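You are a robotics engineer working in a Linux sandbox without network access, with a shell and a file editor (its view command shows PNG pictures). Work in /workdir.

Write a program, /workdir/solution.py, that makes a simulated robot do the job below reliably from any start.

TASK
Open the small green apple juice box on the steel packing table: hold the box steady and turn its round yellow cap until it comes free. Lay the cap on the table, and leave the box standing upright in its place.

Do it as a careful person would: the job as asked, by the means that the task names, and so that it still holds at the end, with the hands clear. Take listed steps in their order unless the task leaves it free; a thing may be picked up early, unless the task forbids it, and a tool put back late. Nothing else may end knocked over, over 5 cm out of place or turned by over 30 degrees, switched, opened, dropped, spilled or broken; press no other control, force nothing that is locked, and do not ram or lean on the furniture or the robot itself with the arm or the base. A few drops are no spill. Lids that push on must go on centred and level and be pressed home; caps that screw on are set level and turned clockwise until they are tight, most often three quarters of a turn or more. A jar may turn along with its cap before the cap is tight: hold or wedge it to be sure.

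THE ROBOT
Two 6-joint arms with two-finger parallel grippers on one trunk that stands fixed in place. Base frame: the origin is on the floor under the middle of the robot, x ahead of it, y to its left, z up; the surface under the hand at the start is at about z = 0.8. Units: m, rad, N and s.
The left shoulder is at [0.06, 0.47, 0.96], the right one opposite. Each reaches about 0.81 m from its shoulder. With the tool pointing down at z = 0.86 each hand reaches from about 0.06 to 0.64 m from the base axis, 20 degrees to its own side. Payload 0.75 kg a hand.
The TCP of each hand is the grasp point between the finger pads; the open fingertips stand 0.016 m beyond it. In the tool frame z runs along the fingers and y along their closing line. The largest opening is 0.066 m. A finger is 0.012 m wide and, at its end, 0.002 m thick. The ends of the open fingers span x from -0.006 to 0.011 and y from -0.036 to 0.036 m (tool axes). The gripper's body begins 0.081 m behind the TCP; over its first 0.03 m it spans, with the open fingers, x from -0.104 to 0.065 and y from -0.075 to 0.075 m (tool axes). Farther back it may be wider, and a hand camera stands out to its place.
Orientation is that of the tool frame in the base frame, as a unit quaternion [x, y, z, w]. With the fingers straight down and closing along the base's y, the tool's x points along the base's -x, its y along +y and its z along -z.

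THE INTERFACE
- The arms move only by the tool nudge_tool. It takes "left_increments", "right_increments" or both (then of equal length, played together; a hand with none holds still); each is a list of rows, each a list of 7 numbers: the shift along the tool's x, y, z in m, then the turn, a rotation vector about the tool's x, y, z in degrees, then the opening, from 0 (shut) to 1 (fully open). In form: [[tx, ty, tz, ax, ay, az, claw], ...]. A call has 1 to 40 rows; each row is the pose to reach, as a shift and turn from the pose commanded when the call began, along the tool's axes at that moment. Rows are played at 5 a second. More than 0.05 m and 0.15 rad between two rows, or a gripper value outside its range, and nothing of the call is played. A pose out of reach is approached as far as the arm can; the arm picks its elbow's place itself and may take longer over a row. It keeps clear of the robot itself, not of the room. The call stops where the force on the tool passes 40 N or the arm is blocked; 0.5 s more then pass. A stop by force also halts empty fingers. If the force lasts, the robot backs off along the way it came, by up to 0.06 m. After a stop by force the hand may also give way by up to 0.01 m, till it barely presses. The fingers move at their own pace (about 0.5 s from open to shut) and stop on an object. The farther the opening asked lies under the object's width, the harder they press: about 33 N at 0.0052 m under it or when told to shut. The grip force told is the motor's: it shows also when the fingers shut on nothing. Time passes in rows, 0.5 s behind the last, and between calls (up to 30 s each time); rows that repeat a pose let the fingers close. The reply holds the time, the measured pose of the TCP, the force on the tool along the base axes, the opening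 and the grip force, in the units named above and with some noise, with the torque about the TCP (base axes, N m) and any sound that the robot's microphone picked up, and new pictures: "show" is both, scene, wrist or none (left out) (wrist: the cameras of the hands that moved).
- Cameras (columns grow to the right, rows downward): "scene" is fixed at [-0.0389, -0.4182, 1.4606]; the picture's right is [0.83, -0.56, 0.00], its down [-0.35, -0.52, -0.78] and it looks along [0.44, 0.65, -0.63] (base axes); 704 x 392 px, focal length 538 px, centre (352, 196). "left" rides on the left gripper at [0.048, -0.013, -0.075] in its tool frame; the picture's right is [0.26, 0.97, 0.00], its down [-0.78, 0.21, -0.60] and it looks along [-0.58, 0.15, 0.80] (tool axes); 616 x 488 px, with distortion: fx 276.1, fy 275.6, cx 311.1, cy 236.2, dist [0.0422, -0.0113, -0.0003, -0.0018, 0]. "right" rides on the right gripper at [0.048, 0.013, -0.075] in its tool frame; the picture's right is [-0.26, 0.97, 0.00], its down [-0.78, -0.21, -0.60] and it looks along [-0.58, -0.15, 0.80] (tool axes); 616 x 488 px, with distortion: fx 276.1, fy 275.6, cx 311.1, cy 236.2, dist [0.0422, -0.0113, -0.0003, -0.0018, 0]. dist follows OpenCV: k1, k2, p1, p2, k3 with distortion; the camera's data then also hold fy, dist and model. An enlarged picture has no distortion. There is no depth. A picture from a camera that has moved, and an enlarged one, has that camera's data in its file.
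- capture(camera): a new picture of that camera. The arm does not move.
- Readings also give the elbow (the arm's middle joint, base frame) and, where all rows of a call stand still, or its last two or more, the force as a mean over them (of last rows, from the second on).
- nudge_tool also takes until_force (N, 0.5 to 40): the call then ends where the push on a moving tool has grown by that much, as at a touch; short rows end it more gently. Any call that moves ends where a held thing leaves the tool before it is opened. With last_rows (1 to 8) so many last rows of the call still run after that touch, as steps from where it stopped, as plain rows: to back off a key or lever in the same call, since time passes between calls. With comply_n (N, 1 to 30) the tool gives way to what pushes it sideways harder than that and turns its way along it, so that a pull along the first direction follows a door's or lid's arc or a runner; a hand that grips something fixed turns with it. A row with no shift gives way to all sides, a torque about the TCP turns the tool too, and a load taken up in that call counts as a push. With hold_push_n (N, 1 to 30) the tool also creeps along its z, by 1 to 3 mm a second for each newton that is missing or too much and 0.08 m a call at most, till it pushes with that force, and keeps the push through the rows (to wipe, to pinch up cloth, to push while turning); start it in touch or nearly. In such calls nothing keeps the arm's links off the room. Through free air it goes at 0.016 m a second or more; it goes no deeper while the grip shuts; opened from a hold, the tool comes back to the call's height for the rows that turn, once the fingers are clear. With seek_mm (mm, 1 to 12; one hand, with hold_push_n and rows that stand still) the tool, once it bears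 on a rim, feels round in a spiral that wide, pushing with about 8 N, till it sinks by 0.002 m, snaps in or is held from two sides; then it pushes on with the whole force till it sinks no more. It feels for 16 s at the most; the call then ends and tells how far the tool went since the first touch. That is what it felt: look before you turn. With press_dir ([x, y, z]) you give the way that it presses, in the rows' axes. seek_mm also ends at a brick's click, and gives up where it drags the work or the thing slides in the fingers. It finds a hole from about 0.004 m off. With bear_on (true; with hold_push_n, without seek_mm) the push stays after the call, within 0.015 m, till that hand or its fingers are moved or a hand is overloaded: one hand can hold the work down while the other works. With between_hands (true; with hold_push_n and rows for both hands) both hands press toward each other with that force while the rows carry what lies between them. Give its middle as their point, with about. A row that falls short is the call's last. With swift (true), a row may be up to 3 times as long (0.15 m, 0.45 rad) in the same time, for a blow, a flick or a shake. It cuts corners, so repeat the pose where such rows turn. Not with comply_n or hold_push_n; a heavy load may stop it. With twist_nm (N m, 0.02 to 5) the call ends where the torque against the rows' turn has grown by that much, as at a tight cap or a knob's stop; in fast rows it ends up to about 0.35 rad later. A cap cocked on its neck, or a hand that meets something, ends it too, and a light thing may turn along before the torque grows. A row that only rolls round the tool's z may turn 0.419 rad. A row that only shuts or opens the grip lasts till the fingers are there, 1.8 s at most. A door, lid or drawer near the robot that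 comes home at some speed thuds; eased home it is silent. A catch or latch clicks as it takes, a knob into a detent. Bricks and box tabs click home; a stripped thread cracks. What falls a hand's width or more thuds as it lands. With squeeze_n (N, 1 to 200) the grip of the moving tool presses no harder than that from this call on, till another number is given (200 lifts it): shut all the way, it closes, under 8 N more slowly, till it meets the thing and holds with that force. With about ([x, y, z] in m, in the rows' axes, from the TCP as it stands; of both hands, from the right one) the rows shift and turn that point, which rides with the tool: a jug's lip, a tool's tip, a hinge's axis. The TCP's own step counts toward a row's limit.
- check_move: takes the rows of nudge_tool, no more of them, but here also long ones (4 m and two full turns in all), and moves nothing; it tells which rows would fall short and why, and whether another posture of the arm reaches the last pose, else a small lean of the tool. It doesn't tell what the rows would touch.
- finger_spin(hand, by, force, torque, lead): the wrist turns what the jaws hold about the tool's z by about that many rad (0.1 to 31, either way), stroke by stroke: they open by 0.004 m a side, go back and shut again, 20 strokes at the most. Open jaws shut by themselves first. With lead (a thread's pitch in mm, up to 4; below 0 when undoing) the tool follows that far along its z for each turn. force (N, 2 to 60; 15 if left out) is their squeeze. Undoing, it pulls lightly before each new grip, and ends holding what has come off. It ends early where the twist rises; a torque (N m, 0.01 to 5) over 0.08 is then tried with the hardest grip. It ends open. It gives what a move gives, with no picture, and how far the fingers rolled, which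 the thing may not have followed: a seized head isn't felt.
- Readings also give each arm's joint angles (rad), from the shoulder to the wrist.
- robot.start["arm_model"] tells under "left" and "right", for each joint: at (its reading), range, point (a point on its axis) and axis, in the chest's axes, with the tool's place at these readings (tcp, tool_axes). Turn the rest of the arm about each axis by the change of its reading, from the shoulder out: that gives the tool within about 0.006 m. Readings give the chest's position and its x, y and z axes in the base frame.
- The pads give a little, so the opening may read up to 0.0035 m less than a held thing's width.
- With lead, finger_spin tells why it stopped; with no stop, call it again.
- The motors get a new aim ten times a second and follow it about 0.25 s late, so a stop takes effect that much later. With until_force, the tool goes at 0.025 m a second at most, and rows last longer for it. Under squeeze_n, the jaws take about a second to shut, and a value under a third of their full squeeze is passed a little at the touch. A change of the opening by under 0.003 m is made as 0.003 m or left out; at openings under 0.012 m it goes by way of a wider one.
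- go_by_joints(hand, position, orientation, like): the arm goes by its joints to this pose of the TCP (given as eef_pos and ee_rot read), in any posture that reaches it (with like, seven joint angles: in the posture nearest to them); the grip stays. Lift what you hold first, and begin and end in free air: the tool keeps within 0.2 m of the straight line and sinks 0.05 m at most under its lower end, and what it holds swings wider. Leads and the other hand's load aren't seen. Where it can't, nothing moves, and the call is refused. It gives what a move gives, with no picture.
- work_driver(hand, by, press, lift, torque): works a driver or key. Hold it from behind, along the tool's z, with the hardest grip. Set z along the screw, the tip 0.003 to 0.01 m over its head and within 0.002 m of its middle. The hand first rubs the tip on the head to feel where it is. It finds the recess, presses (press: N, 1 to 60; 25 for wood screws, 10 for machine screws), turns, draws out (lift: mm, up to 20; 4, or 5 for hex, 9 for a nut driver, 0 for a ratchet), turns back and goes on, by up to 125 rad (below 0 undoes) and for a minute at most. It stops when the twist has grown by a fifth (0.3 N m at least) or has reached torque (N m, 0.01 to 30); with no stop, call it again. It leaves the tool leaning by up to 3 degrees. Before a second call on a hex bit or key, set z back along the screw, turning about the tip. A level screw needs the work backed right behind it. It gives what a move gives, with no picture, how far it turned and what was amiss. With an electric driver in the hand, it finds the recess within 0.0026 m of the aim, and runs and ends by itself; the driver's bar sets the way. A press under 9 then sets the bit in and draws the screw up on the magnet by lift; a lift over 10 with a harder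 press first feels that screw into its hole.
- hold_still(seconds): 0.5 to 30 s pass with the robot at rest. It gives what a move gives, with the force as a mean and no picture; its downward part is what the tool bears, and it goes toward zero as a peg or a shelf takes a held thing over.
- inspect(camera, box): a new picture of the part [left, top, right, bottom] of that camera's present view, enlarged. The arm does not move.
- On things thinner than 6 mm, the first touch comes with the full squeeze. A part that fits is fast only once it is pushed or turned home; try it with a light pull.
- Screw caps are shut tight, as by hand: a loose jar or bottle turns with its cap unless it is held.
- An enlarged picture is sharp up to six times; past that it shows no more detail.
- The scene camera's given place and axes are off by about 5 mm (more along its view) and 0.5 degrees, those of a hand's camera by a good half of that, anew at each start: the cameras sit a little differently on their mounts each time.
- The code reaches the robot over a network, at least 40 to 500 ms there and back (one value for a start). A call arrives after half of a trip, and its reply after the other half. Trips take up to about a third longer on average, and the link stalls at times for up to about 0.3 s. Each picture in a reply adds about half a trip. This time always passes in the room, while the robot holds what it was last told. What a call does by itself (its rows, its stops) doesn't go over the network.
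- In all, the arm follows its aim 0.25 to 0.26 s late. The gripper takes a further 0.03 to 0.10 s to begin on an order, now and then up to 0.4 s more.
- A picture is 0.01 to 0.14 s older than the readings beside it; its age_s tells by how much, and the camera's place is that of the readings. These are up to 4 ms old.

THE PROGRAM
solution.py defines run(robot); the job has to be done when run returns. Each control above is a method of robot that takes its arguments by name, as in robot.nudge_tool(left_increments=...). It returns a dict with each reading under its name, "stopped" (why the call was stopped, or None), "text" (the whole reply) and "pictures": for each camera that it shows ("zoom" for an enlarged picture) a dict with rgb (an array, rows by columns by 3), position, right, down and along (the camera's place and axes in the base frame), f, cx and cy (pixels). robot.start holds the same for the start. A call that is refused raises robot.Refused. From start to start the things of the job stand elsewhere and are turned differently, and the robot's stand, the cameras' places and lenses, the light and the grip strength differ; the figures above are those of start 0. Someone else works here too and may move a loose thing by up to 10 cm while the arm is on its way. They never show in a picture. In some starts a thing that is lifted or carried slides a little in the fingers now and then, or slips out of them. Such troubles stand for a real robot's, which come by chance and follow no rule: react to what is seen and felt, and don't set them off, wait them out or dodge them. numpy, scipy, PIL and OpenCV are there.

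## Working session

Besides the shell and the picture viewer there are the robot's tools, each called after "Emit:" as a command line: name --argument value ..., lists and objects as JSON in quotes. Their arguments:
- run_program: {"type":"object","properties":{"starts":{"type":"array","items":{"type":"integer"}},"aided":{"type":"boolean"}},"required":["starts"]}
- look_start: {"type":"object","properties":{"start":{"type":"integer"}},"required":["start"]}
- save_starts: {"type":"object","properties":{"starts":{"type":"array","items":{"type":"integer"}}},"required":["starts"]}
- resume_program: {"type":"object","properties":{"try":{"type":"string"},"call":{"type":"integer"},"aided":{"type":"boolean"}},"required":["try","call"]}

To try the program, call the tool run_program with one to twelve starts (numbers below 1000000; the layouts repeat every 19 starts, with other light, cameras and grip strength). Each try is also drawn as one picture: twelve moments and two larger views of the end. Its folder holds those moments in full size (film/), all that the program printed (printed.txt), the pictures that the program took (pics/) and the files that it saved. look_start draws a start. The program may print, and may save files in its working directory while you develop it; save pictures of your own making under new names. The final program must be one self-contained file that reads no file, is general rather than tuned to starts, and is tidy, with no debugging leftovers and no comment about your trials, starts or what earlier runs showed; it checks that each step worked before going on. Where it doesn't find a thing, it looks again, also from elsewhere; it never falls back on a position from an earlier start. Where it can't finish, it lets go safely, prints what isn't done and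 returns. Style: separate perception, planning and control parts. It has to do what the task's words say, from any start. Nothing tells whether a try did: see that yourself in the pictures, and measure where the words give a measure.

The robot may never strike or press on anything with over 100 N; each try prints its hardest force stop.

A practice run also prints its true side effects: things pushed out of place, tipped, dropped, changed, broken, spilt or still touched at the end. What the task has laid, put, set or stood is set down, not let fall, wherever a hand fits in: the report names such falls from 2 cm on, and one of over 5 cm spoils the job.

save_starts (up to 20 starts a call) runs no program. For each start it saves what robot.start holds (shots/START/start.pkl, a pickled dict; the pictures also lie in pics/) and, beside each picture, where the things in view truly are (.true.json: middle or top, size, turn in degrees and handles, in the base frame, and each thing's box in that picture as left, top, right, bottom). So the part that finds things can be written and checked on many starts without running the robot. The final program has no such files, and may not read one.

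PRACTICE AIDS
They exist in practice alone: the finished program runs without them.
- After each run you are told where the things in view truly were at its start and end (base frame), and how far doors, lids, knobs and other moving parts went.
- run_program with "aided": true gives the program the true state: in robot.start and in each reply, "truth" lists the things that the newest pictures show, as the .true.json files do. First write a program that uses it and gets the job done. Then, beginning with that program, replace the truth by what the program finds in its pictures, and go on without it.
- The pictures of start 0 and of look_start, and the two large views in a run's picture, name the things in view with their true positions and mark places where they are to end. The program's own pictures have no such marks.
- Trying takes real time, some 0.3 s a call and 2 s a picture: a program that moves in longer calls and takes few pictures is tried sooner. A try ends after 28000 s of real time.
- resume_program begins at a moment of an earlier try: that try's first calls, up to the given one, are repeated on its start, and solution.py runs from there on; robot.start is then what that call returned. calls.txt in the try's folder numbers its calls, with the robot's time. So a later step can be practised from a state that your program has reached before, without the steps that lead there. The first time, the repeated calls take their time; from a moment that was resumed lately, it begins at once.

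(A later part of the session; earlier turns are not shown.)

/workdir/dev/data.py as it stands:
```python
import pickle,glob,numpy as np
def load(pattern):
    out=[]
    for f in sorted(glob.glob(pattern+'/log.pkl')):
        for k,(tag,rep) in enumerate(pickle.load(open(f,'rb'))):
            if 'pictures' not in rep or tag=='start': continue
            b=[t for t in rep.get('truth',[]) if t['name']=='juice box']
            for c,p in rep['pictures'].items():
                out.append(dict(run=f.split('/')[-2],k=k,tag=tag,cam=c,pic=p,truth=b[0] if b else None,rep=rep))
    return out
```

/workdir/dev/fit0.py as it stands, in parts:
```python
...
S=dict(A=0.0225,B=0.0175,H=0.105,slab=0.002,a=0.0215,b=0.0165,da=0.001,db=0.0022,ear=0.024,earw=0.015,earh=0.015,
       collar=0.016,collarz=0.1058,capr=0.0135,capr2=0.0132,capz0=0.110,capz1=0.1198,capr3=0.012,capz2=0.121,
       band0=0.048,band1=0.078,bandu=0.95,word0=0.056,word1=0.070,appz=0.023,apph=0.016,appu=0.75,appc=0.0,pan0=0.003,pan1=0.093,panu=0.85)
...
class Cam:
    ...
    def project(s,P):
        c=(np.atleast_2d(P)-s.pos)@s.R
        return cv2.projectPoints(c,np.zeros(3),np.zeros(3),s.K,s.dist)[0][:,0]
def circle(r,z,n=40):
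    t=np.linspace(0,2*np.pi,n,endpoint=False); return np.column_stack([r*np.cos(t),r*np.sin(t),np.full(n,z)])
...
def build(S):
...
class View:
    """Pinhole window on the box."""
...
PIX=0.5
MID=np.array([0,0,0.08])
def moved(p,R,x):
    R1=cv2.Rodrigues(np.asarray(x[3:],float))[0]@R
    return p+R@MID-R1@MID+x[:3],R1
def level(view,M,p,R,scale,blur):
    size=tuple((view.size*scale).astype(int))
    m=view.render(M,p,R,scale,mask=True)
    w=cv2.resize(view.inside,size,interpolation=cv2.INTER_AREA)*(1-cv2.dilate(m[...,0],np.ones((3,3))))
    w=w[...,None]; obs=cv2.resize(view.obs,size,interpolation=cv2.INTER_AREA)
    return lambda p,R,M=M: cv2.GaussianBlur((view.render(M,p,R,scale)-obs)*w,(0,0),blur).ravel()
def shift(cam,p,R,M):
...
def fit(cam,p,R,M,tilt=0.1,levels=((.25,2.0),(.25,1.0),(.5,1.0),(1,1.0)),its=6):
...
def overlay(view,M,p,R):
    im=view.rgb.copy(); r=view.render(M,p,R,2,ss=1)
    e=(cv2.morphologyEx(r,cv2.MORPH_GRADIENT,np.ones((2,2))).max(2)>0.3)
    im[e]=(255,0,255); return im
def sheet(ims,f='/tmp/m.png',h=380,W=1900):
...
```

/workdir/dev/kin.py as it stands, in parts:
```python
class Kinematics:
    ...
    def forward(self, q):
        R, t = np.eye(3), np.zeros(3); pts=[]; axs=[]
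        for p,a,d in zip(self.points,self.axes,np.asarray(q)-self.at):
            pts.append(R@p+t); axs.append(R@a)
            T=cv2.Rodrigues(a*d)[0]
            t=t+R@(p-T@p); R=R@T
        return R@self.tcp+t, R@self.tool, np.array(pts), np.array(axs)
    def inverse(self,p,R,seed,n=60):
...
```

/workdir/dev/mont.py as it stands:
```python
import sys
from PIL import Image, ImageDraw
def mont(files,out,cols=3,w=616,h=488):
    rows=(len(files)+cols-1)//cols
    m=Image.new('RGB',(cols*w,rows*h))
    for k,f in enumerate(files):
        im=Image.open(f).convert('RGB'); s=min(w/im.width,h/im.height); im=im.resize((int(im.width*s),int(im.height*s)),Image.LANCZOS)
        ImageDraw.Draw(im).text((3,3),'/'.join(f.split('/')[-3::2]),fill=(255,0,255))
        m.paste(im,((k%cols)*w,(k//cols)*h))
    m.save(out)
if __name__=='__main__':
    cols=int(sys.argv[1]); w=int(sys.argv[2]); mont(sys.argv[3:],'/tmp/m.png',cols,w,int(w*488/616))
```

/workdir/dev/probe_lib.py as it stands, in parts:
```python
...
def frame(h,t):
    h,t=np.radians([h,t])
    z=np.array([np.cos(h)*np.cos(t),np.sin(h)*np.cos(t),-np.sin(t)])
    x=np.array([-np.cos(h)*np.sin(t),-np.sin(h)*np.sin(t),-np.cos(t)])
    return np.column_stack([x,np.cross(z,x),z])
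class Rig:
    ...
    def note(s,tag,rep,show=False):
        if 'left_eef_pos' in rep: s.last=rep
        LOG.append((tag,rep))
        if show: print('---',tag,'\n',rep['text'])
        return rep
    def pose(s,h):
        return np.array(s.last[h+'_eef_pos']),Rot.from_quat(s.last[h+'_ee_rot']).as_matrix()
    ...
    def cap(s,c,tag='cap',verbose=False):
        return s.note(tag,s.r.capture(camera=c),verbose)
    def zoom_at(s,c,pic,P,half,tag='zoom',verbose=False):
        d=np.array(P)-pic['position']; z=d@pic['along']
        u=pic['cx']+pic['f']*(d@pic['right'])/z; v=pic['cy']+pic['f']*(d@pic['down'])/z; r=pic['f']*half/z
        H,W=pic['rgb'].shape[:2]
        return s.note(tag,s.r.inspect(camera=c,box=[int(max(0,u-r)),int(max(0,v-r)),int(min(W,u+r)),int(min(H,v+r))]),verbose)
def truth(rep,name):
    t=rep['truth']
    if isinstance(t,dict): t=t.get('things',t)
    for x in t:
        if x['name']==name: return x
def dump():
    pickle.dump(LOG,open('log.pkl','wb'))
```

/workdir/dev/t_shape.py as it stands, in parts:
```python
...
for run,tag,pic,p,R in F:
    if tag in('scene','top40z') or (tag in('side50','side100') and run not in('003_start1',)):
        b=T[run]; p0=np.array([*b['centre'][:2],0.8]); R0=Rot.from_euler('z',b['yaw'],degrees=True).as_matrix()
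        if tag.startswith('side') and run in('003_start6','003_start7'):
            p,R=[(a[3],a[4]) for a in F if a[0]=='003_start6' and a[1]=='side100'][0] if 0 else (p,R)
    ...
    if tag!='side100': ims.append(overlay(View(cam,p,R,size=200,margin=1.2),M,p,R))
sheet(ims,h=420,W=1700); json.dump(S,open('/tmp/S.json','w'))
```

```bash
cd /workdir && cat > dev/p3.py <<'EOF'
def run(robot):
    try: main(robot)
    finally: dump()
def main(robot):
    g=Rig(robot); st=robot.start; g.note('start',st)
    K={h:Kinematics(st['arm_model'][h],np.array(st['chest position']),st['chest axes']) for h in('left','right')}
    cmd={h:g.pose(h) for h in K}
    def mv(h,p,R,tag,claw=None,hold=0,step=0.02,**kw):
        p0,R0=cmd[h]; d=R0.T@(np.array(p)-p0); w=Rot.from_matrix(R0.T@R).as_rotvec()
        n=int(max(1,np.ceil(np.linalg.norm(d)/step),np.ceil(np.linalg.norm(w)/0.13)))
        if claw is not None: g.claw[h]=claw
        rows=[[*map(float,d*k/n),*map(float,np.degrees(w)*k/n),g.claw[h]] for k in range(1,n+1)]
        rep=robot.nudge_tool(**{h+'_increments':rows+[rows[-1]]*hold},**kw); cmd[h]=(np.array(p),R)
        rep['cmd']=(h,np.array(p),R); g.note(tag,rep); return rep
    b=truth(st,'juice box'); c=np.array(b['centre']); yaw=b['yaw']
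    g.zoom_at('scene',st['pictures']['scene'],c,0.07,tag='scene')
    o=min(K,key=lambda h:np.linalg.norm(c[:2]-K[h].points[1][:2])); h='left' if o=='right' else 'right'
    d=c[:2]-K[o].points[1][:2]; rado=np.degrees(np.arctan2(d[1],d[0]))
    d=c[:2]-K[h].points[1][:2]; rad=np.degrees(np.arctan2(d[1],d[0]))
    hd=min([(yaw+90*k+180)%360-180 for k in range(4)],key=lambda x:abs(x-rad))
    Rh=frame(hd,20); P=np.array([c[0],c[1],0.855])
    mv(h,P-0.17*frame(hd,40)[:,2],frame(hd,40),'side170',show='wrist')
    mv(h,P-0.13*frame(hd,30)[:,2],frame(hd,30),'side130',show='wrist')
    base=P-0.13*frame(hd,30)[:,2]+[0,0,0.02]
    top=np.array([c[0],c[1],0.921])
    mv(o,top+[0,0,0.06],frame(rado,87),'top60',show='wrist')
    for hand,p,R in ((h,base,frame(hd,30)),(o,top+[0,0,0.055],frame(rado,90))):
        q0=K[hand].inverse(p,R,g.last[hand+'_joint angles']); mv(hand,p,R,'base')
        for j in (0,1,3,4,5,6):
            for dq in (0.03,0.02,0.01,0.0,-0.01,-0.02,-0.03,-0.01,0.0):
                q=q0.copy(); q[j]+=dq
                rep=mv(hand,*K[hand].forward(q)[:2],'fric'); rep['j']=(j,dq)
        rep=mv(hand,p,R,'still',hold=10)
    for z in (0.045,0.025):
        for a in (-135,-45,45,135):
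            mv(o,top+[0,0,z],frame(rado+(a if z>0.03 else -a),90),'turn') if abs(a)!=135 or True else 0
            rep=g.cap(o,'topfull'); g.zoom_at(o,rep['pictures'][o],top-[0,0,0.015],0.05,tag='topz')
    mv(o,top+[0,0,0.06],frame(rado,88),'up')
    for claw in (1.0,0.5,0.0):
        mv(o,*cmd[o],'claw',claw=claw,hold=2); rep=g.cap(o,'fingers'); p,R=g.pose(o)
        g.zoom_at(o,rep['pictures'][o],p+R@[0,0,0.005],0.018+0.027*claw,tag='fingerz')
        if claw==1.0:
            for s in(1,-1): g.zoom_at(o,rep['pictures'][o],p+R@[0,s*0.034,0.01],0.016,tag='tipz')
EOF
cat dev/probe_lib.py dev/kin.py dev/p3.py > solution.py
```

```text
(no output)
```

Emit:
run_program --starts '[0,12]' --aided true

```text
start 0: the program ran to its end; ended at 134 s after 152 calls; force stops 0; side effects: none; picture: runs/004_start0/film.png
truly, at the start (base frame, m): juice box middle [0.319, -0.011, 0.859], turned -63.0 degrees; lid middle [0.319, -0.011, 0.916], turned -63.0 degrees; void slip middle [0.51, -0.17, 0.8], its own corners [[0.468, -0.11, 0.8], [0.477, -0.235, 0.8], [0.552, -0.23, 0.8], [0.543, -0.105, 0.8]], 100% lying open; tare key middle [0.517, 0.17, 0.841], slid to -0.0 (shut 0.0, open 0.002); rubber stamp middle [0.51, 0.07, 0.839], turned -90.0 degrees; marker pen middle [0.472, 0.25, 0.809], turned -90.0 degrees; label roll middle [0.58, -0.15, 0.838], turned -90.0 degrees; packing slip middle [0.52, -0.03, 0.8], turned -90.0 degrees; print key middle [0.677, -0.045, 0.89], slid to -0.0 (shut 0.0, open 0.002); nut bag middle [0.6, -0.33, 0.815]
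truly, at the end (base frame, m): juice box middle [0.319, -0.011, 0.859], turned -63.0 degrees; lid middle [0.319, -0.011, 0.916], turned -63.0 degrees; rubber stamp middle [0.51, 0.07, 0.839], turned -90.0 degrees; packing slip middle [0.52, -0.03, 0.8], turned -90.0 degrees; void slip middle [0.51, -0.17, 0.8], its own corners [[0.468, -0.11, 0.8], [0.477, -0.235, 0.8], [0.552, -0.23, 0.8], [0.543, -0.105, 0.8]], 100% lying open; label roll middle [0.58, -0.15, 0.838], turned -90.0 degrees; print key middle [0.677, -0.045, 0.89], slid to -0.0 (shut 0.0, open 0.002); label printer middle [0.727, -0.01, 0.844], turned -90.0 degrees; parcel scale middle [0.638, 0.25, 0.826], turned -90.0 degrees
truly, parts that move: tare key slides from 0 (shut) to 2 (open) mm: -0 at the start, -0 to -0 on the way, -0 at the end; print key slides from 0 (shut) to 2 (open) mm: -0 at the start, -0 to -0 on the way, -0 at the end; printer lid turns from 0 (shut) to 100 (open) degrees: -0 at the start, -0 to -0 on the way, -0 at the end

start 12: the program ran to its end; ended at 167 s after 152 calls; force stops 0; side effects: none; picture: runs/004_start12/film.png
truly, at the start (base frame, m): juice box middle [0.391, 0.129, 0.859], turned 70.0 degrees; lid middle [0.391, 0.129, 0.916], turned 70.0 degrees; void slip middle [0.51, -0.07, 0.8], its own corners [[0.468, -0.01, 0.8], [0.477, -0.135, 0.8], [0.552, -0.13, 0.8], [0.543, -0.005, 0.8]], 100% lying open; label roll middle [0.58, -0.05, 0.838], turned -90.0 degrees; packing slip middle [0.52, 0.07, 0.8], turned -90.0 degrees; rubber stamp middle [0.51, 0.17, 0.839], turned -90.0 degrees; tare key middle [0.517, 0.27, 0.841], slid to -0.0 (shut 0.0, open 0.002); marker pen middle [0.472, 0.35, 0.809], turned -90.0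 degrees; print key middle [0.677, 0.055, 0.89], slid to -0.0 (shut 0.0, open 0.002); nut bag middle [0.6, -0.23, 0.815]; ink pad middle [0.715, -0.085, 0.808], turned -90.0 degrees; label printer middle [0.727, 0.09, 0.844], turned -90.0 degrees; parcel scale middle [0.638, 0.35, 0.826], turned -90.0 degrees; printer lid middle [0.763, 0.09, 0.903], turned to -0.0 degrees (shut 0.0, open 100.0)
truly, at the end (base frame, m): juice box middle [0.391, 0.129, 0.859], turned 70.0 degrees; lid middle [0.391, 0.129, 0.916], turned 70.0 degrees; rubber stamp middle [0.51, 0.17, 0.839], turned -90.0 degrees; packing slip middle [0.52, 0.07, 0.8], turned -90.0 degrees; tare key middle [0.517, 0.27, 0.841], slid to -0.0 (shut 0.0, open 0.002); void slip middle [0.51, -0.07, 0.8], its own corners [[0.468, -0.01, 0.8], [0.477, -0.135, 0.8], [0.552, -0.13, 0.8], [0.543, -0.005, 0.8]], 100% lying open; label roll middle [0.58, -0.05, 0.838], turned -90.0 degrees; marker pen middle [0.472, 0.35, 0.809], turned -90.0 degrees; print key middle [0.677, 0.055, 0.89], slid to -0.0 (shut 0.0, open 0.002); label printer middle [0.727, 0.09, 0.844], turned -90.0 degrees; parcel scale middle [0.638, 0.35, 0.826], turned -90.0 degrees; nut bag middle [0.6, -0.23, 0.815]; printer lid middle [0.763, 0.09, 0.903], turned to -0.0 degrees (shut 0.0, open 100.0); ink pad middle [0.715, -0.085, 0.808], turned -90.0 degrees; label roll middle [0.762, 0.09, 0.847], turned -90.0 degrees
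truly, parts that move: tare key slides from 0 (shut) to 2 (open) mm: -0 at the start, -0 to -0 on the way, -0 at the end; print key slides from 0 (shut) to 2 (open) mm: -0 at the start, -0 to -0 on the way, -0 at the end; printer lid turns from 0 (shut) to 100 (open) degrees: -0 at the start, -0 to -0 on the way, -0 at the end
```

```bash
cd /workdir && cat > dev/t_fric.py <<'EOF'
exec(open('dev/probe_lib.py').read()); exec(open('dev/kin.py').read())
np.set_printoptions(precision=1,suppress=True,linewidth=200)
for run in ('004_start0','004_start12'):
    L=pickle.load(open(f'runs/{run}/log.pkl','rb')); st=L[0][1]
    K={h:Kinematics(st['arm_model'][h],np.array(st['chest position']),st['chest axes']) for h in('left','right')}
    line=[]
    for tag,rep in L:
        if 'cmd' not in rep: continue
        h,p,R=rep['cmd']; q=np.array(rep[h+'_joint angles']); qc=K[h].inverse(p,R,q)
        if qc is None: print(tag,'noIK'); continue
        if tag=='fric':
            j,dq=rep['j']; line.append((q-qc)[j]*1000)
            if len(line)==9: print(run,h,'joint',j,'meas-cmd mrad',np.array(line)); line=[]
        else: print(run,h,tag,'mm',(np.array(rep[h+'_eef_pos'])-p)*1000,'mrad',(q-qc)*1000,'fk',(K[h].forward(q)[0]-rep[h+'_eef_pos'])*1000)
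EOF
python3 dev/t_fric.py; cd runs; python3 ../dev/mont.py 4 480 $(ls 004_start0/pics/*.png | tail -8) $(ls 004_start12/pics/*.png | tail -8)
```

```text
004_start0 left side170 mm [-1.6 -1.1  6.9] mrad [   8.6  -14.2    0.    -7.3 -116.8    9.   111.4] fk [ 0.1 -0.3  0. ]
004_start0 left side130 mm [-8.1 13.2 48.3] mrad [   7.9 -196.1    0.   -99.5  527.7  455.8 -522.5] fk [-0.2 -0.1 -0.1]
004_start0 right top60 mm [ 1.6 -2.5  1.1] mrad [-2.9 -2.4  0.   0.8 -7.1  7.5  5.9] fk [ 0.1 -0.5 -0.1]
004_start0 left base mm [-7.6 13.7 30.8] mrad [   2.4 -137.8    0.  -104.4  419.7  430.1 -411.6] fk [ 0.  -0.1  0.1]
004_start0 left joint 0 meas-cmd mrad [ 0.4  3.4  3.4  7.9  5.   1.4  6.8 -1.6  0.9]
004_start0 left joint 1 meas-cmd mrad [-170.4 -160.3 -150.8 -140.3 -130.3 -127.3 -123.8 -144.2 -154.3]
004_start0 left joint 3 meas-cmd mrad [-119.6 -107.5 -109.5 -108.5 -107.4 -111.4 -111.6 -121.4 -118.4]
004_start0 left joint 4 meas-cmd mrad [390.8 353.1 415.7 424.7 424.7 455.8 466.8 445.7 456.8]
004_start0 left joint 5 meas-cmd mrad [421.  430.9 441.  440.6 439.1 440.1 439.  435.1 435.6]
004_start0 left joint 6 meas-cmd mrad [-465.7 -415.6 -419.6 -456.7 -404.  -415.6 -396.2 -430.6 -384.6]
004_start0 left still mm [-6.8 11.7 39.2] mrad [   2.4 -147.8    0.  -115.4  436.7  434.1 -430.6] fk [-0.  -0.7 -0.1]
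004_start0 right base mm [ 0.9 -0.1  1.6] mrad [ 1.1 -1.1  0.  -4.8 -5.1  3.4  3.9] fk [-0.4  0.1  0.4]
004_start0 right joint 0 meas-cmd mrad [-2.9  5.1  5.1  4.1  4.1  5.1  4.1 -1.9 -0.9]
004_start0 right joint 1 meas-cmd mrad [-5.8  4.9 14.9 25.2 35.8 33.7 36.1 10.9  0.9]
004_start0 right joint 3 meas-cmd mrad [-25.1 -10.8  -7.7  -1.8  -6.8 -12.6  -4.6 -22.8 -18.7]
004_start0 right joint 4 meas-cmd mrad [ -9.1   2.9  -1.1  -0.1   2.9   2.9  -0.1  -7.1 -10.1]
004_start0 right joint 5 meas-cmd mrad [ 2.5 12.3 10.3 10.3  6.4 16.2 17.2  6.4 -0.6]
004_start0 right joint 6 meas-cmd mrad [-5.1  4.8  7.8  5.8  8.8  3.8  7.8 -5.1 -1.1]
004_start0 right still mm [1.5 0.8 0.9] mrad [  1.1   7.8   0.  -16.5  -7.1  11.2  -1.1] fk [-0.3 -0.4 -0. ]
004_start0 right turn mm [ 0.8  0.6 -3.8] mrad [ 1.1  9.7  0.  -4.3 -3.7  0.5 -4.1] fk [-0.3  0.  -0. ]
004_start0 right turn mm [ 0.9  0.7 -3.8] mrad [ 1.2  9.2  0.  -3.4 -3.6 -1.   9.6] fk [-0.4  0.  -0. ]
004_start0 right turn mm [ 0.7  0.4 -3.7] mrad [ 1.   9.   0.  -3.1 -2.5  0.9  6.2] fk [-0.5  0.  -0.1]
004_start0 right turn mm [ 0.8  0.3 -3.5] mrad [ 0.9  9.6  0.  -4.  -2.5  2.4  9.8] fk [-0.6 -0.  -0.3]
004_start0 right turn mm [1.5 1.2 3. ] mrad [  0.9   4.7   0.  -18.7  -2.5  14.8   3.7] fk [-1.  -0.3  0.1]
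004_start0 right turn mm [1.4 0.8 0.2] mrad [  1.    6.2   0.  -10.8  -4.5   6.3  -0.9] fk [-0.6 -0.1 -0.2]
004_start0 right turn mm [ 0.5 -0.4 -1.4] mrad [ 1.2  6.4  0.  -6.1 -3.7  7.5 -6.3] fk [-0.5  0.1 -0.1]
004_start0 right turn mm [ 0.3 -0.3 -1.6] mrad [ 1.1  6.9  0.  -7.  -2.7  8.  -4.1] fk [-0.4  0.2  0.1]
004_start0 right up mm [  0.2  -0.1 -17.3] mrad [ 2.1 34.9  0.  -2.9 -7.1  5.5  9.9] fk [ 0.  -0.2 -0.2]
004_start0 right claw mm [  0.2   0.2 -16.7] mrad [ 2.1 34.9  0.  -3.9 -7.1  7.5  7.9] fk [-0.1 -0.6 -0.5]
004_start0 right claw mm [  0.2   0.3 -15.8] mrad [ 2.1 32.9  0.  -3.9 -5.1  7.5  7.9] fk [-0.4 -0.5 -0.4]
004_start0 right claw mm [ -0.1   0.5 -15.3] mrad [ 2.1 32.9  0.  -5.8 -3.1  7.5 -1.1] fk [-0.3 -0.2 -0.3]
004_start12 right side170 mm [-1.   1.1 -3.4] mrad [  2.3   7.4   0.   -8.4 -22.    9.8  12.2] fk [0.1 0.2 1. ]
004_start12 right side130 mm [-0.4  0.8 11.7] mrad [  1.9 -22.4   0.   -4.6 -52.  -11.   42. ] fk [-0.1 -0.1 -0.1]
004_start12 left top60 mm [-0.8  4.3  0.6] mrad [-4.  -9.4  0.  14.1 -1.9  1.4  5.7] fk [-0.3  0.  -0.5]
004_start12 right base mm [ -2.   -1.6 -14.2] mrad [ -0.   20.1   0.    5.8 -22.8   2.2  22.3] fk [-0.3 -0.2 -0.2]
004_start12 right joint 0 meas-cmd mrad [-5.1  3.  -1.   2.  -0.   0.8  3.  -5.1 -1.1]
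004_start12 right joint 1 meas-cmd mrad [-11.8   0.1  10.2  20.4  21.4  19.4  21.4  -0.9 -10.8]
004_start12 right joint 3 meas-cmd mrad [-5.9  4.6  6.   8.5  8.6  6.5  3.4 -9.5 -7.3]
004_start12 right joint 4 meas-cmd mrad [ -5.   -5.3  14.3   3.2  -3.8   9.9 -11.1   5.2   9. ]
004_start12 right joint 5 meas-cmd mrad [-9.6 -6.8  1.2  1.3  0.1 -3.8 -3.8 -4.9 -7.6]
004_start12 right joint 6 meas-cmd mrad [-13.4 -14.4  25.5 -14.   19.2  -9.2  -2.3   7.2   2.6]
004_start12 right still mm [-1.   0.8  2.6] mrad [  2.   -5.8   0.   -0.9 -16.6  -2.7  17.1] fk [ 0.1 -0.4  0.3]
004_start12 left base mm [-0.8  1.8  0.9] mrad [-1.  -7.8  0.  11.  -2.9 -3.4  0.8] fk [ 0.1  0.4 -0.5]
004_start12 left joint 0 meas-cmd mrad [-1.  4.  5.  5.  4.  4.  1. -3. -4.]
004_start12 left joint 1 meas-cmd mrad [-8.8  4.1 14.2 24.5 34.1 35.1 35.1 11.1  1.1]
004_start12 left joint 3 meas-cmd mrad [-7.1  2.8  8.7 11.7  4.8  7.7 10.7 -6.1 -4.1]
004_start12 left joint 4 meas-cmd mrad [-5.9 -0.9  4.   3.   5.   6.  -2.9 -6.9 -6.9]
004_start12 left joint 5 meas-cmd mrad [-6.7  3.2  6.2  7.2 12.1  6.2 13.1 -6.7 -2.7]
004_start12 left joint 6 meas-cmd mrad [-5.2  4.8  0.8  3.8  7.8  1.8  7.8 -6.2 -4.2]
004_start12 left still mm [ 0.7  0.  -1.9] mrad [-1.   4.2  0.   1.1 -1.9 -2.5 -1.2] fk [ 0.1  0.4 -0.4]
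004_start12 left turn mm [ 0.4 -0.1 -0.5] mrad [-1.  -0.   0.   2.2 -2.3 -3.   5.9] fk [ 0.3  0.7 -0.1]
004_start12 left turn mm [-0.2  1.3 -0. ] mrad [ 1.  -0.4  0.   0.9 -4.4  4.6 -5. ] fk [-0.3 -0.2 -0. ]
004_start12 left turn mm [ 0.1  0.3 -0. ] mrad [ 1.2  1.4  0.  -0.9 -3.5  0.5 -4.5] fk [ 0.1 -0.3 -0.4]
004_start12 left turn mm [ 0.1  0.3 -0.2] mrad [ 1.3  1.8  0.  -1.5 -3.5  1.9 -2.2] fk [-0.  -0.2 -0.2]
004_start12 left turn mm [ 1.3 -0.7  6.5] mrad [  1.2  -7.6   0.  -10.2  -3.5   7.9  -1.2] fk [-0.5 -0.   0.1]
004_start12 left turn mm [ 1.  -0.5  3.6] mrad [ 1.2 -6.   0.  -2.6 -3.5 -0.4  7.5] fk [-0.3  0.   0. ]
004_start12 left turn mm [0.8 0.  2.9] mrad [ 0.9 -3.9  0.  -2.8 -4.4 -0.3 10.9] fk [ 0.1 -0.3 -0.2]
004_start12 left turn mm [0.5 0.  2.3] mrad [ 1.  -3.6  0.  -3.3 -1.3  1.   5.9] fk [-0.2 -0.7  0.4]
004_start12 left up mm [ -0.3   2.  -17.4] mrad [-1.  29.9  0.  11.6 -4.9 -3.8 -2.2] fk [ 0.2  0.2 -0.3]
004_start12 left claw mm [  0.    1.6 -16.4] mrad [ 1.  27.9  0.   8.6 -4.9 -2.8 -1.2] fk [-0.4 -0.4  0.6]
004_start12 left claw mm [ -0.4   0.9 -15. ] mrad [ 1.  26.9  0.   6.6 -2.9 -2.8 -1.2] fk [ 0.  -0.4  0.2]
004_start12 left claw mm [ -0.1   0.9 -14.3] mrad [ 1.  26.9  0.   6.6 -2.9 -2.8 -1.2] fk [-0.3 -0.4 -0.5]
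```

View /tmp/m.png

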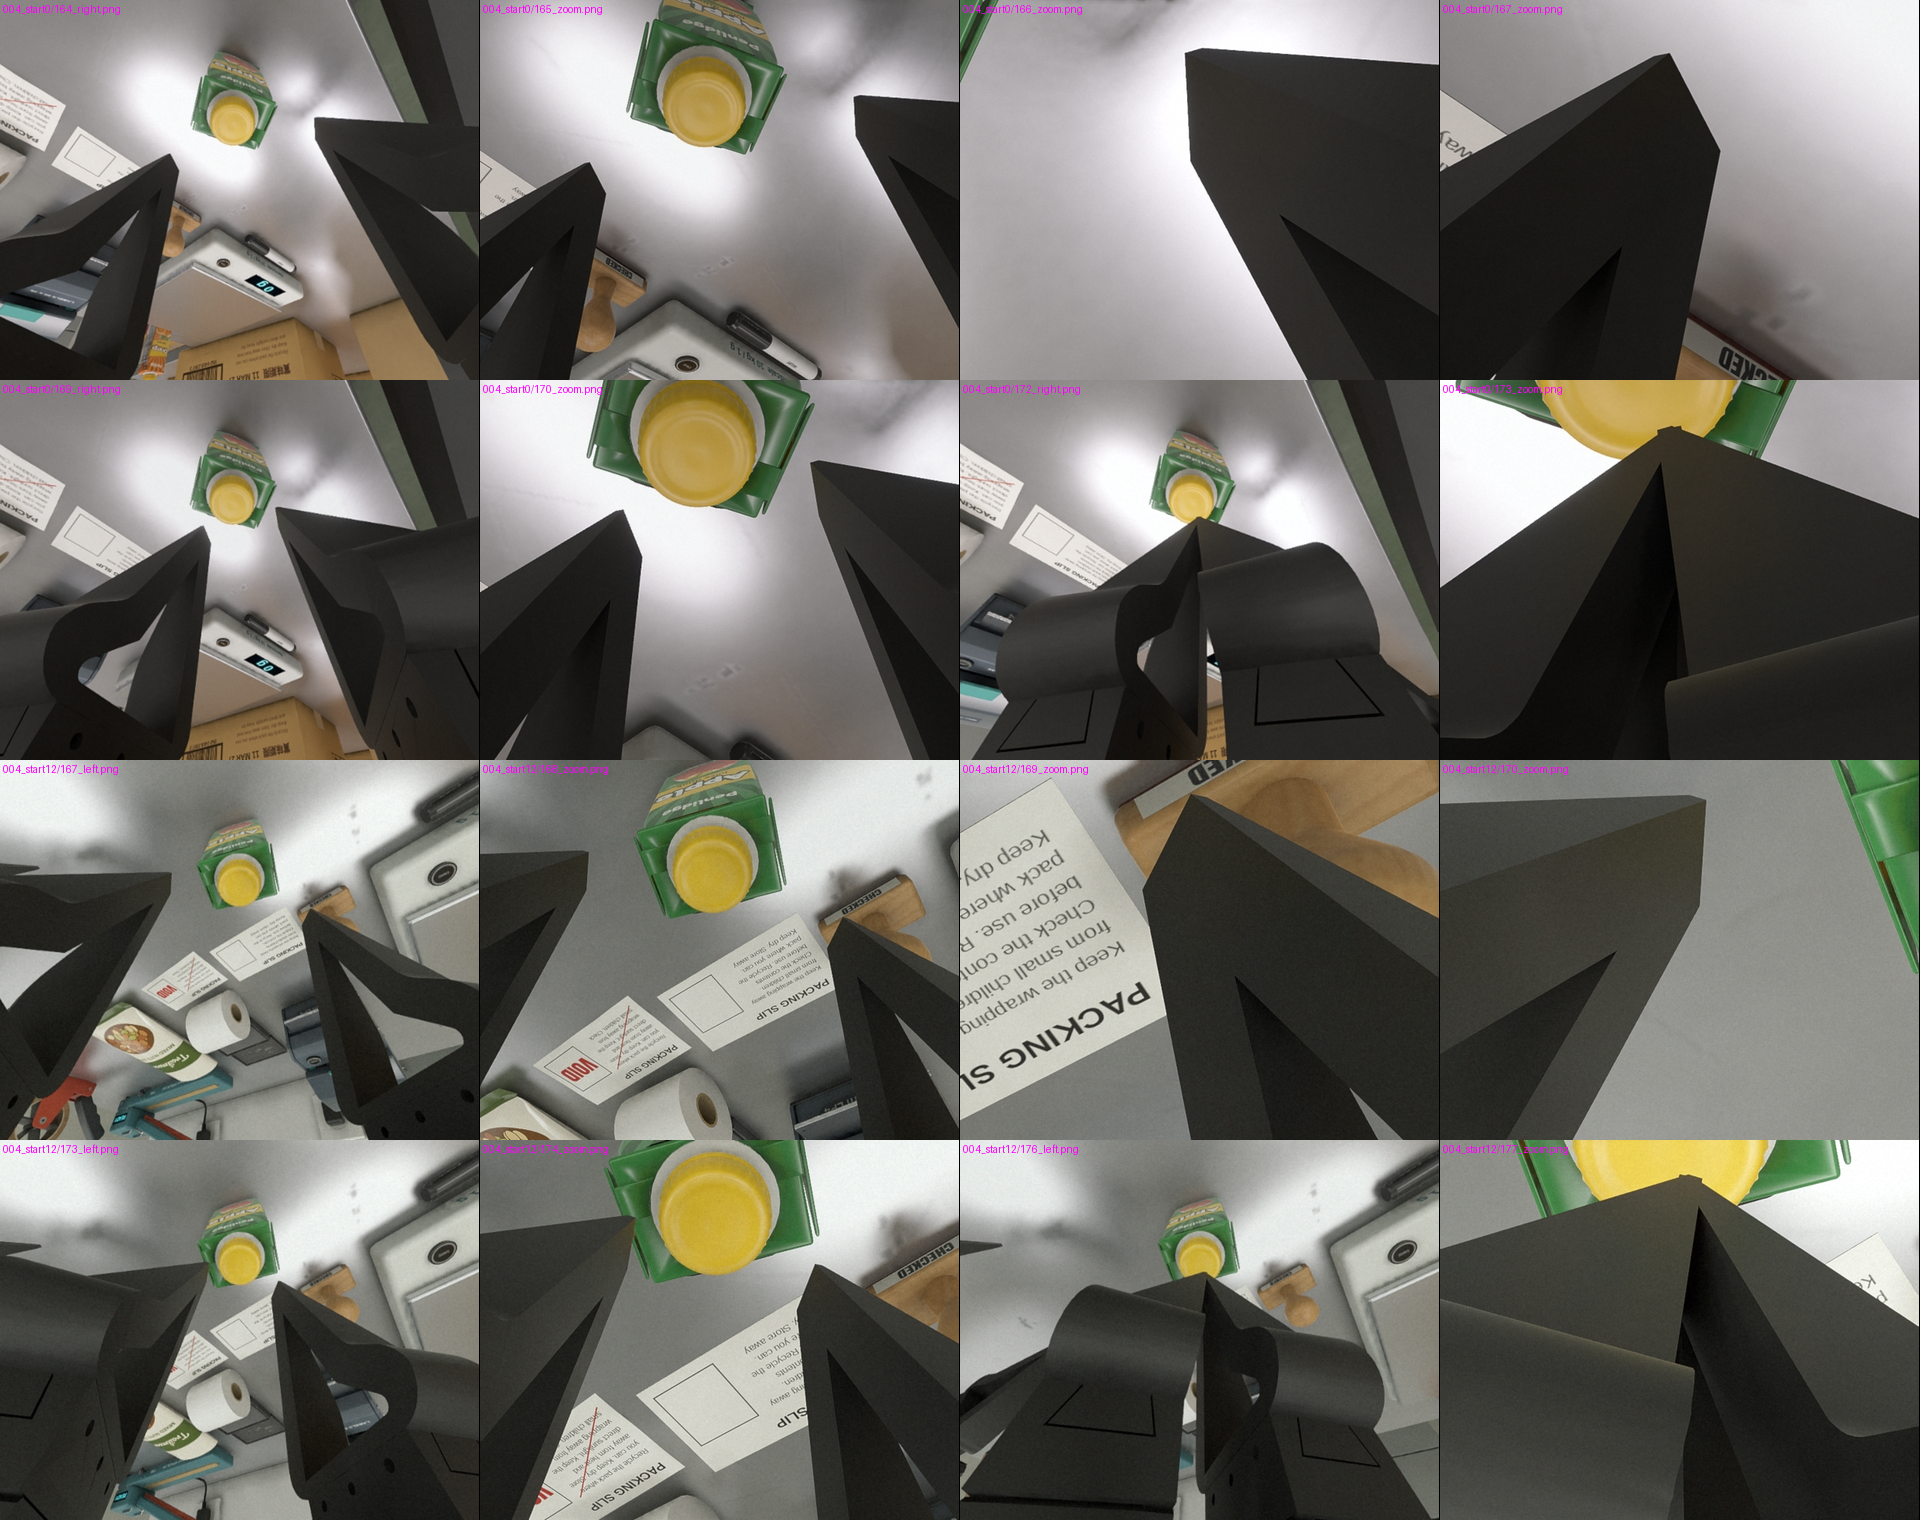

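```bash
cd /workdir && python3 - <<'EOF'
import pickle
L=pickle.load(open('runs/004_start0/log.pkl','rb'))
for tag,rep in L:
    if tag=='side130': print({k:v for k,v in rep.items() if k in('stopped',)}, [l for l in rep['text'].split('\n') if not l.startswith(('right','chest'))])
EOF
cat > dev/t_fing.py <<'EOF'
import sys,time,json; sys.path.insert(0,'dev')
from fit0 import *
import pickle
from scipy.optimize import minimize
np.set_printoptions(precision=2,suppress=True,linewidth=200)
def items():
    out=[]
    for i in range(19):
        s=pickle.load(open(f'shots/{i}/start.pkl','rb'))
        for h in('left','right'):
            c=Cam(s['pictures'][h]); p=np.array(s[h+'_eef_pos']); R=Rot.from_quat(s[h+'_ee_rot']).as_matrix()
            c.pos=R.T@(c.pos-p); c.R=R.T@c.R; c.g=np.log(cv2.GaussianBlur(c.rgb.astype(np.float32).mean(2),(0,0),0.8)+15); out.append((i,h,c))
    return out
I=items()
for h in('left','right'):
    print(h,np.mean([c.pos for i,hh,c in I if hh==h],0)*1000,np.std([c.pos for i,hh,c in I if hh==h],0)*1000)
def outline(P):
    xa,xb,t,lo,ux,uy=P; A=[];T=[]
    for s in(1,-1):
        a=np.array([xa,s*.033,.016]); b=np.array([xb,s*.033,.016]); c=np.array([xb,s*(.033+t),.016])
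        for p0,p1,n in((a+np.array([lo,0,-1])*.025,a,12),(a,b,10),(c,c+np.array([ux,s*uy,-1])*.02,12)):
            k=np.linspace(.08,.92,n)[:,None]; A.append(p0+(p1-p0)*k); T.append(np.tile((p1-p0)*s,(n,1)))
    return np.vstack(A),np.vstack(T)
def score(c,P,offs,d=1.2):
    A,T=outline(P); uv=c.project(A); t=c.project(A+T*.01)-uv; t/=np.linalg.norm(t,axis=1)[:,None]; n=np.c_[t[:,1],-t[:,0]]
    Jm=np.stack([(c.project(A+e*1e-3)-c.project(A-e*1e-3))/2e-3 for e in np.eye(3)],-1)
    if len(offs)==1: q=c.project(A+offs[0])[None]
    else: q=uv+np.einsum('nij,kj->kni',Jm,offs)
    from scipy.ndimage import map_coordinates as mc
    f=lambda q:mc(c.g,[q[...,1]-PIX,q[...,0]-PIX],order=1,mode='nearest')
    return np.tanh((f(q+n*d)-f(q-n*d))/0.6).mean(1)
P=np.array([-.001,.008,.0015,-.3,.15,.3])
def grid(r,n): a=np.linspace(-r,r,n); return np.stack(np.meshgrid(a,a,a),-1).reshape(-1,3)
for it in range(4):
    O=[]
    for i,h,c in I:
        G=grid(.008,17); o=G[np.argmax(score(c,P,G,2.5))]
        o=minimize(lambda x:-score(c,P,[x*1e-3])[0],o*1e3,method='Nelder-Mead',options=dict(xatol=.02,fatol=1e-4,initial_simplex=o*1e3+np.r_[np.zeros((1,3)),np.eye(3)*.7])).x*1e-3
        O.append(o)
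    O=np.array(O); sc=np.array([score(c,P,[o])[0] for (i,h,c),o in zip(I,O)])
    print(it,'mean',O.mean(0)*1e3,'sd',O.std(0)*1e3,'score',sc.mean(),sc.min())
    U=np.array([1e-3,1e-3,1e-3,.05,.05,.05])
    P=minimize(lambda x:-sum(score(c,x*U,[o])[0] for (i,h,c),o in zip(I,O)),P/U,method='Nelder-Mead',options=dict(maxfev=250,initial_simplex=P/U+np.r_[np.zeros((1,6)),np.eye(6)*.6])).x*U
    print(P/[1e-3,1e-3,1e-3,1,1,1])
print(np.c_[O*1e3,sc][:12])
ims=[]
for (i,h,c),o in list(zip(I,O))[:12]:
    im=cv2.resize(c.rgb,None,fx=2,fy=2)
    for u,v in c.project(outline(P)[0]+o): cv2.circle(im,(int(u*2),int(v*2)),1,(255,0,255),-1)
    ims.append(im[240:600,340:920])
sheet(ims,h=240,W=1600)
EOF
export OMP_NUM_THREADS=1; time timeout 500 python3 dev/t_fing.py
```

```text
{'stopped': None} ['time: 3.8', 'left_eef_pos: [0.2598, 0.1025, 0.9683]', 'left_ee_rot: [0.471, 0.768, -0.225, 0.37]', 'left_wrist_force: [2.3, 1.0, 6.8]', 'left_moment: [0.33, 0.31, -0.2]', 'left_gripper_width: 0.066', 'left_grip_force: 0.1', 'left_joint angles: [1.059, -0.141, 0.0, 2.323, 0.415, 0.072, -0.443]', 'left_elbow: [0.068, 0.4549, 1.265]', "left hand out of reach, approached as far as the arm can: row 1 (row 1: the arm can't take that pose from this posture; short by 0.012 m and 0.052 rad)", "left joints allow a turn about the tool's z of: [2.618, -4.014]"]
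left [ 48.24 -12.91 -74.04] [0.54 0.49 0.21]
right [ 48.24  12.76 -73.93] [0.41 0.41 0.28]
0 mean [0.83 0.19 0.81] sd [2.31 1.67 3.13] score 0.6199483 0.5491409
[-2.51  7.12  1.69 -0.17  0.2   0.45]
1 mean [0.85 0.17 0.76] sd [2.34 1.66 3.12] score 0.76169443 0.67081386
[-2.59  7.13  1.65 -0.17  0.2   0.45]
2 mean [0.85 0.17 0.75] sd [2.34 1.66 3.12] score 0.7619172 0.67018265
[-2.61  7.14  1.62 -0.17  0.2   0.45]
3 mean [0.85 0.17 0.74] sd [2.34 1.66 3.12] score 0.761934 0.67015576
[-2.61  7.14  1.61 -0.17  0.2   0.45]
[[ 0.62 -0.26 -0.55  0.81]
 [ 2.85  1.06 -0.73  0.78]
 [ 2.59 -3.38 -0.42  0.81]
 [ 1.03  1.15 -1.94  0.84]
 [ 5.44  0.34 -6.97  0.75]
 [ 3.49  3.03 -1.85  0.7 ]
 [ 0.45 -2.83  3.04  0.81]
 [ 1.85 -0.2  -1.19  0.79]
 [ 0.29 -0.16 -1.07  0.84]
 [ 1.46  0.48 -1.36  0.79]
 [-0.13 -1.1   1.64  0.74]
 [ 3.17  1.02 -4.89  0.76]]
real	0m31.687s
user	0m30.181s
sys	0m0.943s
```

```bash
cd /workdir && cat > dev/t_shape2.py <<'EOF'
import sys,time,json; sys.path.insert(0,'dev')
from data import *
import fit0
from fit0 import *
np.set_printoptions(precision=1,suppress=True)
S.update(json.load(open('/tmp/S.json')))
for k in S:
    if k not in('bandu','appu','panu','appc'): S[k]*=0.98
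S.update(slab=0.001,pan0=0.002,capz2=0.1205,H=0.104,collarz=0.105,capz0=0.1092,capz1=0.118)
M=build(S)
items=[]
for d in load('runs/00[34]_*'):
    tag,run=d['tag'],d['run']
    if not(tag in('scene','top40z','topz') or (tag in('side50','side100') and run not in('003_start1',)) or tag in('side170','side130')): continue
    b=d['truth']; p0=np.array([*b['centre'][:2],0.8]); R0=Rot.from_euler('z',b['yaw'],degrees=True).as_matrix()
    cam=Cam(d['pic']); p,R,_=fit(cam,shift(cam,p0,R0,M),R0,M,tilt=0.02,levels=((.25,1.0),(.5,1.0),(.5,1.0),(1,1.0)))
    if tag.startswith('side') and run in('003_start6','003_start7') and np.linalg.norm(p-p0)>0.02: print('skip',run,tag,(p-p0)*1e3); continue
    items.append([tag,cam,p,R,p0,R0,run])
keys=[k for k in S if k not in('appc','slab','pan0')]
st=np.array([0.03 if k in('bandu','appu','panu') else 0.0003 for k in keys])
S0=np.array([S[k] for k in keys])
for it in range(10):
    M=build(S); Mp=[build({**S,k:S[k]+h}) for k,h in zip(keys,st)]; Mm=[build({**S,k:S[k]-h}) for k,h in zip(keys,st)]
    n=len(keys); H=np.eye(n)*0.3; g=0.3*(np.array([S[k] for k in keys])-S0)/st*0.2; back=[]; tot=0
    for k,v in (('capr',0.0136),('capz2',0.1208)):
        i=keys.index(k); H[i,i]+=3000; g[i]+=3000*(S[k]-v)/st[i]
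    for I in items:
        tag,cam,p,R,p0,R0,run=I
        view=View(cam,p,R,size=200,margin=1.25); res=level(view,M,p,R,1,1.0)
        step=np.array([3e-4]*3+[.008]*3)
        if tag=='scene': step[:3]=6e-4
        r=res(p,R); w=1/(1+(r/.5)**2); tot+=(w*r*r).sum()
        Jp=np.column_stack([(res(*moved(p,R,d))-res(*moved(p,R,-d)))/2 for d in np.diag(step)])
        Js=np.column_stack([(res(p,R,a)-res(p,R,b))/2 for a,b in zip(Mp,Mm)])
        e=np.r_[p+R@MID-p0-R0@MID,Rot.from_matrix(R@R0.T).as_rotvec()]
        sig=np.array([.008]*3+[.008]*3) if tag=='scene' else np.array([.03]*3+[.06]*3)
        pw=4*(step/sig)**2
        A=Jp.T@(Jp*w[:,None])+np.diag(pw); B=Jp.T@(Js*w[:,None]); a=Jp.T@(w*r)+pw*e/step
        Ai=np.linalg.inv(A); H+=Js.T@(Js*w[:,None])-B.T@Ai@B; g+=Js.T@(w*r)-B.T@Ai@a; back.append((Ai,B,a,step))
    x=np.clip(-np.linalg.solve(H,g),-3,3)
    for I,(Ai,B,a,step) in zip(items,back): I[2],I[3]=moved(I[2],I[3],-Ai@(a+B@x)*step)
    for k,d in zip(keys,x*st): S[k]+=d
print(tot,{k:round(float(v),4) for k,v in S.items()})
M=build(S); ims=[]
for tag,cam,p,R,p0,R0,run in items:
    print(run,tag,((p+R[:,2]*.116)-(p0+R0[:,2]*.116))*1000,np.degrees(Rot.from_matrix(R@R0.T).as_rotvec()))
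    if run.startswith('004'): ims.append(overlay(View(cam,p,R,size=200,margin=1.2),M,p,R))
sheet(ims,h=300,W=1600); json.dump(S,open('/tmp/S2.json','w'))
EOF
export OMP_NUM_THREADS=1; time timeout 550 python3 dev/t_shape2.py
```

```text
18493.814 {'A': 0.0219, 'B': 0.0169, 'H': 0.1029, 'slab': 0.001, 'a': 0.0212, 'b': 0.016, 'da': 0.001, 'db': 0.0002, 'ear': 0.0234, 'earw': 0.016, 'earh': 0.0155, 'collar': 0.0162, 'collarz': 0.1045, 'capr': 0.0136, 'capr2': 0.0129, 'capz0': 0.1082, 'capz1': 0.1175, 'capr3': 0.008, 'capz2': 0.1208, 'band0': 0.0439, 'band1': 0.0753, 'bandu': 0.9956, 'word0': 0.0555, 'word1': 0.0662, 'appz': 0.0206, 'apph': 0.0185, 'appu': 0.7634, 'appc': 0.0, 'pan0': 0.002, 'pan1': 0.0947, 'panu': 0.9845}
003_start1 scene [-0.2 -1.8  0.9] [-0.3 -0.5  0.5]
003_start1 top40z [-4.   2.3  4.7] [1.6 2.7 1.3]
003_start10 scene [ 1.5 26.2  1.5] [0.3 0.6 0.6]
003_start10 side100 [22.6 -3.6  4.2] [ -2.3   1.5 -12.1]
003_start10 top40z [ 2.5  2.5 -0.8] [-1.5  0.3  4.1]
003_start10 side50 [20.  -3.4  4.7] [-1.4  1.8 -4.3]
003_start13 scene [ 16.3 -23.1 -12. ] [-1.2 -0.2  0.1]
003_start13 side100 [ 8.2 -0.8  0.2] [ 2.5  5.  -2.5]
003_start13 top40z [ 3.4 -0.4 -1.1] [-1.  -0.8  2.5]
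003_start13 side50 [6.4 1.1 1.5] [ 1.5  4.3 -4.8]
003_start2 scene [-0.8  5.8  0.3] [0.6 0.  0.7]
003_start2 side100 [-9.9 10.6 -6.8] [-3.6  0.5 -1.5]
003_start2 top40z [-3.  -9.4 10.8] [-3.9 -3.5  2.2]
003_start2 side50 [-7.7 11.6 -4.7] [-5.9  0.5 -8.6]
003_start6 scene [-14.   -5.    4.3] [-0.3  0.7  0.4]
003_start6 side100 [-1.2  0.6 -2.4] [-3.1 -1.1  2. ]
003_start6 top40z [ 3.8 -2.7  3.2] [-1.  -3.5 -2.3]
003_start6 side50 [-0.6  1.  -2.2] [-2.4 -1.1  2. ]
003_start7 scene [7.  5.6 3.6] [ 0.6 -0.3  0.4]
003_start7 side100 [11.6  0.2  5. ] [1.5 1.6 0.4]
003_start7 top40z [ 3.7 -5.   1.4] [-1.6 -1.9 -2.4]
003_start7 side50 [6.3 3.4 2.5] [2.2 1.5 1.7]
004_start0 scene [ 9.9 10.6 -6.5] [ 0.3 -0.3  0.5]
004_start0 side170 [10.4 -6.3  3.4] [-1.7 -0.3  4.3]
004_start0 side130 [12.2 -7.1  1.9] [-2.4 -1.1  5.2]
004_start0 topz [ 3.5 -3.5  0.9] [-3.9 -0.8 -0.9]
004_start0 topz [ 1.8 -4.9  0.4] [-1.7  0.  -1. ]
004_start0 topz [ 2.6 -6.5  0.9] [-1.5 -0.5 -1.1]
004_start0 topz [ 5.1 -5.5  1.5] [-1.7  1.8 -1.8]
004_start0 topz [ 4.6 -5.6  1.4] [-1.6  1.6 -2.1]
004_start0 topz [ 2.8 -5.9  0.8] [-2.  -0.1 -0.9]
004_start0 topz [ 1.6 -4.3  0.8] [-2.4  0.1 -1.7]
004_start0 topz [ 3.5 -3.1  1. ] [-3.5 -0.7 -0.7]
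004_start12 scene [0.9 0.8 3.3] [0.3 0.9 0.7]
004_start12 side170 [ 3.9  3.9 -2.2] [-0.8  4.8 -0.1]
004_start12 side130 [10.3  7.4 17.4] [ 3.1  2.9 -0. ]
004_start12 topz [ 2.7  1.5 -1.6] [-1.1  2.2  4.6]
004_start12 topz [-0.1  1.6 -2.1] [-2.6 -0.9  3.4]
004_start12 topz [-0.  -0.8 -3.2] [-1.6 -0.5  4.2]
004_start12 topz [ 2.  -1.5 -2.6] [ 0.7 -0.1  3.4]
004_start12 topz [ 2.  -1.1 -2.3] [ 0.4 -0.2  3.3]
004_start12 topz [-0.4 -0.9 -2.9] [-1.3 -0.8  4.3]
004_start12 topz [-0.3  1.2 -2.3] [-2.6 -0.9  3.4]
004_start12 topz [ 2.6  1.3 -1.8] [-1.2  1.9  4.6]
real	1m26.186s
user	1m25.200s
sys	0m1.066s
```

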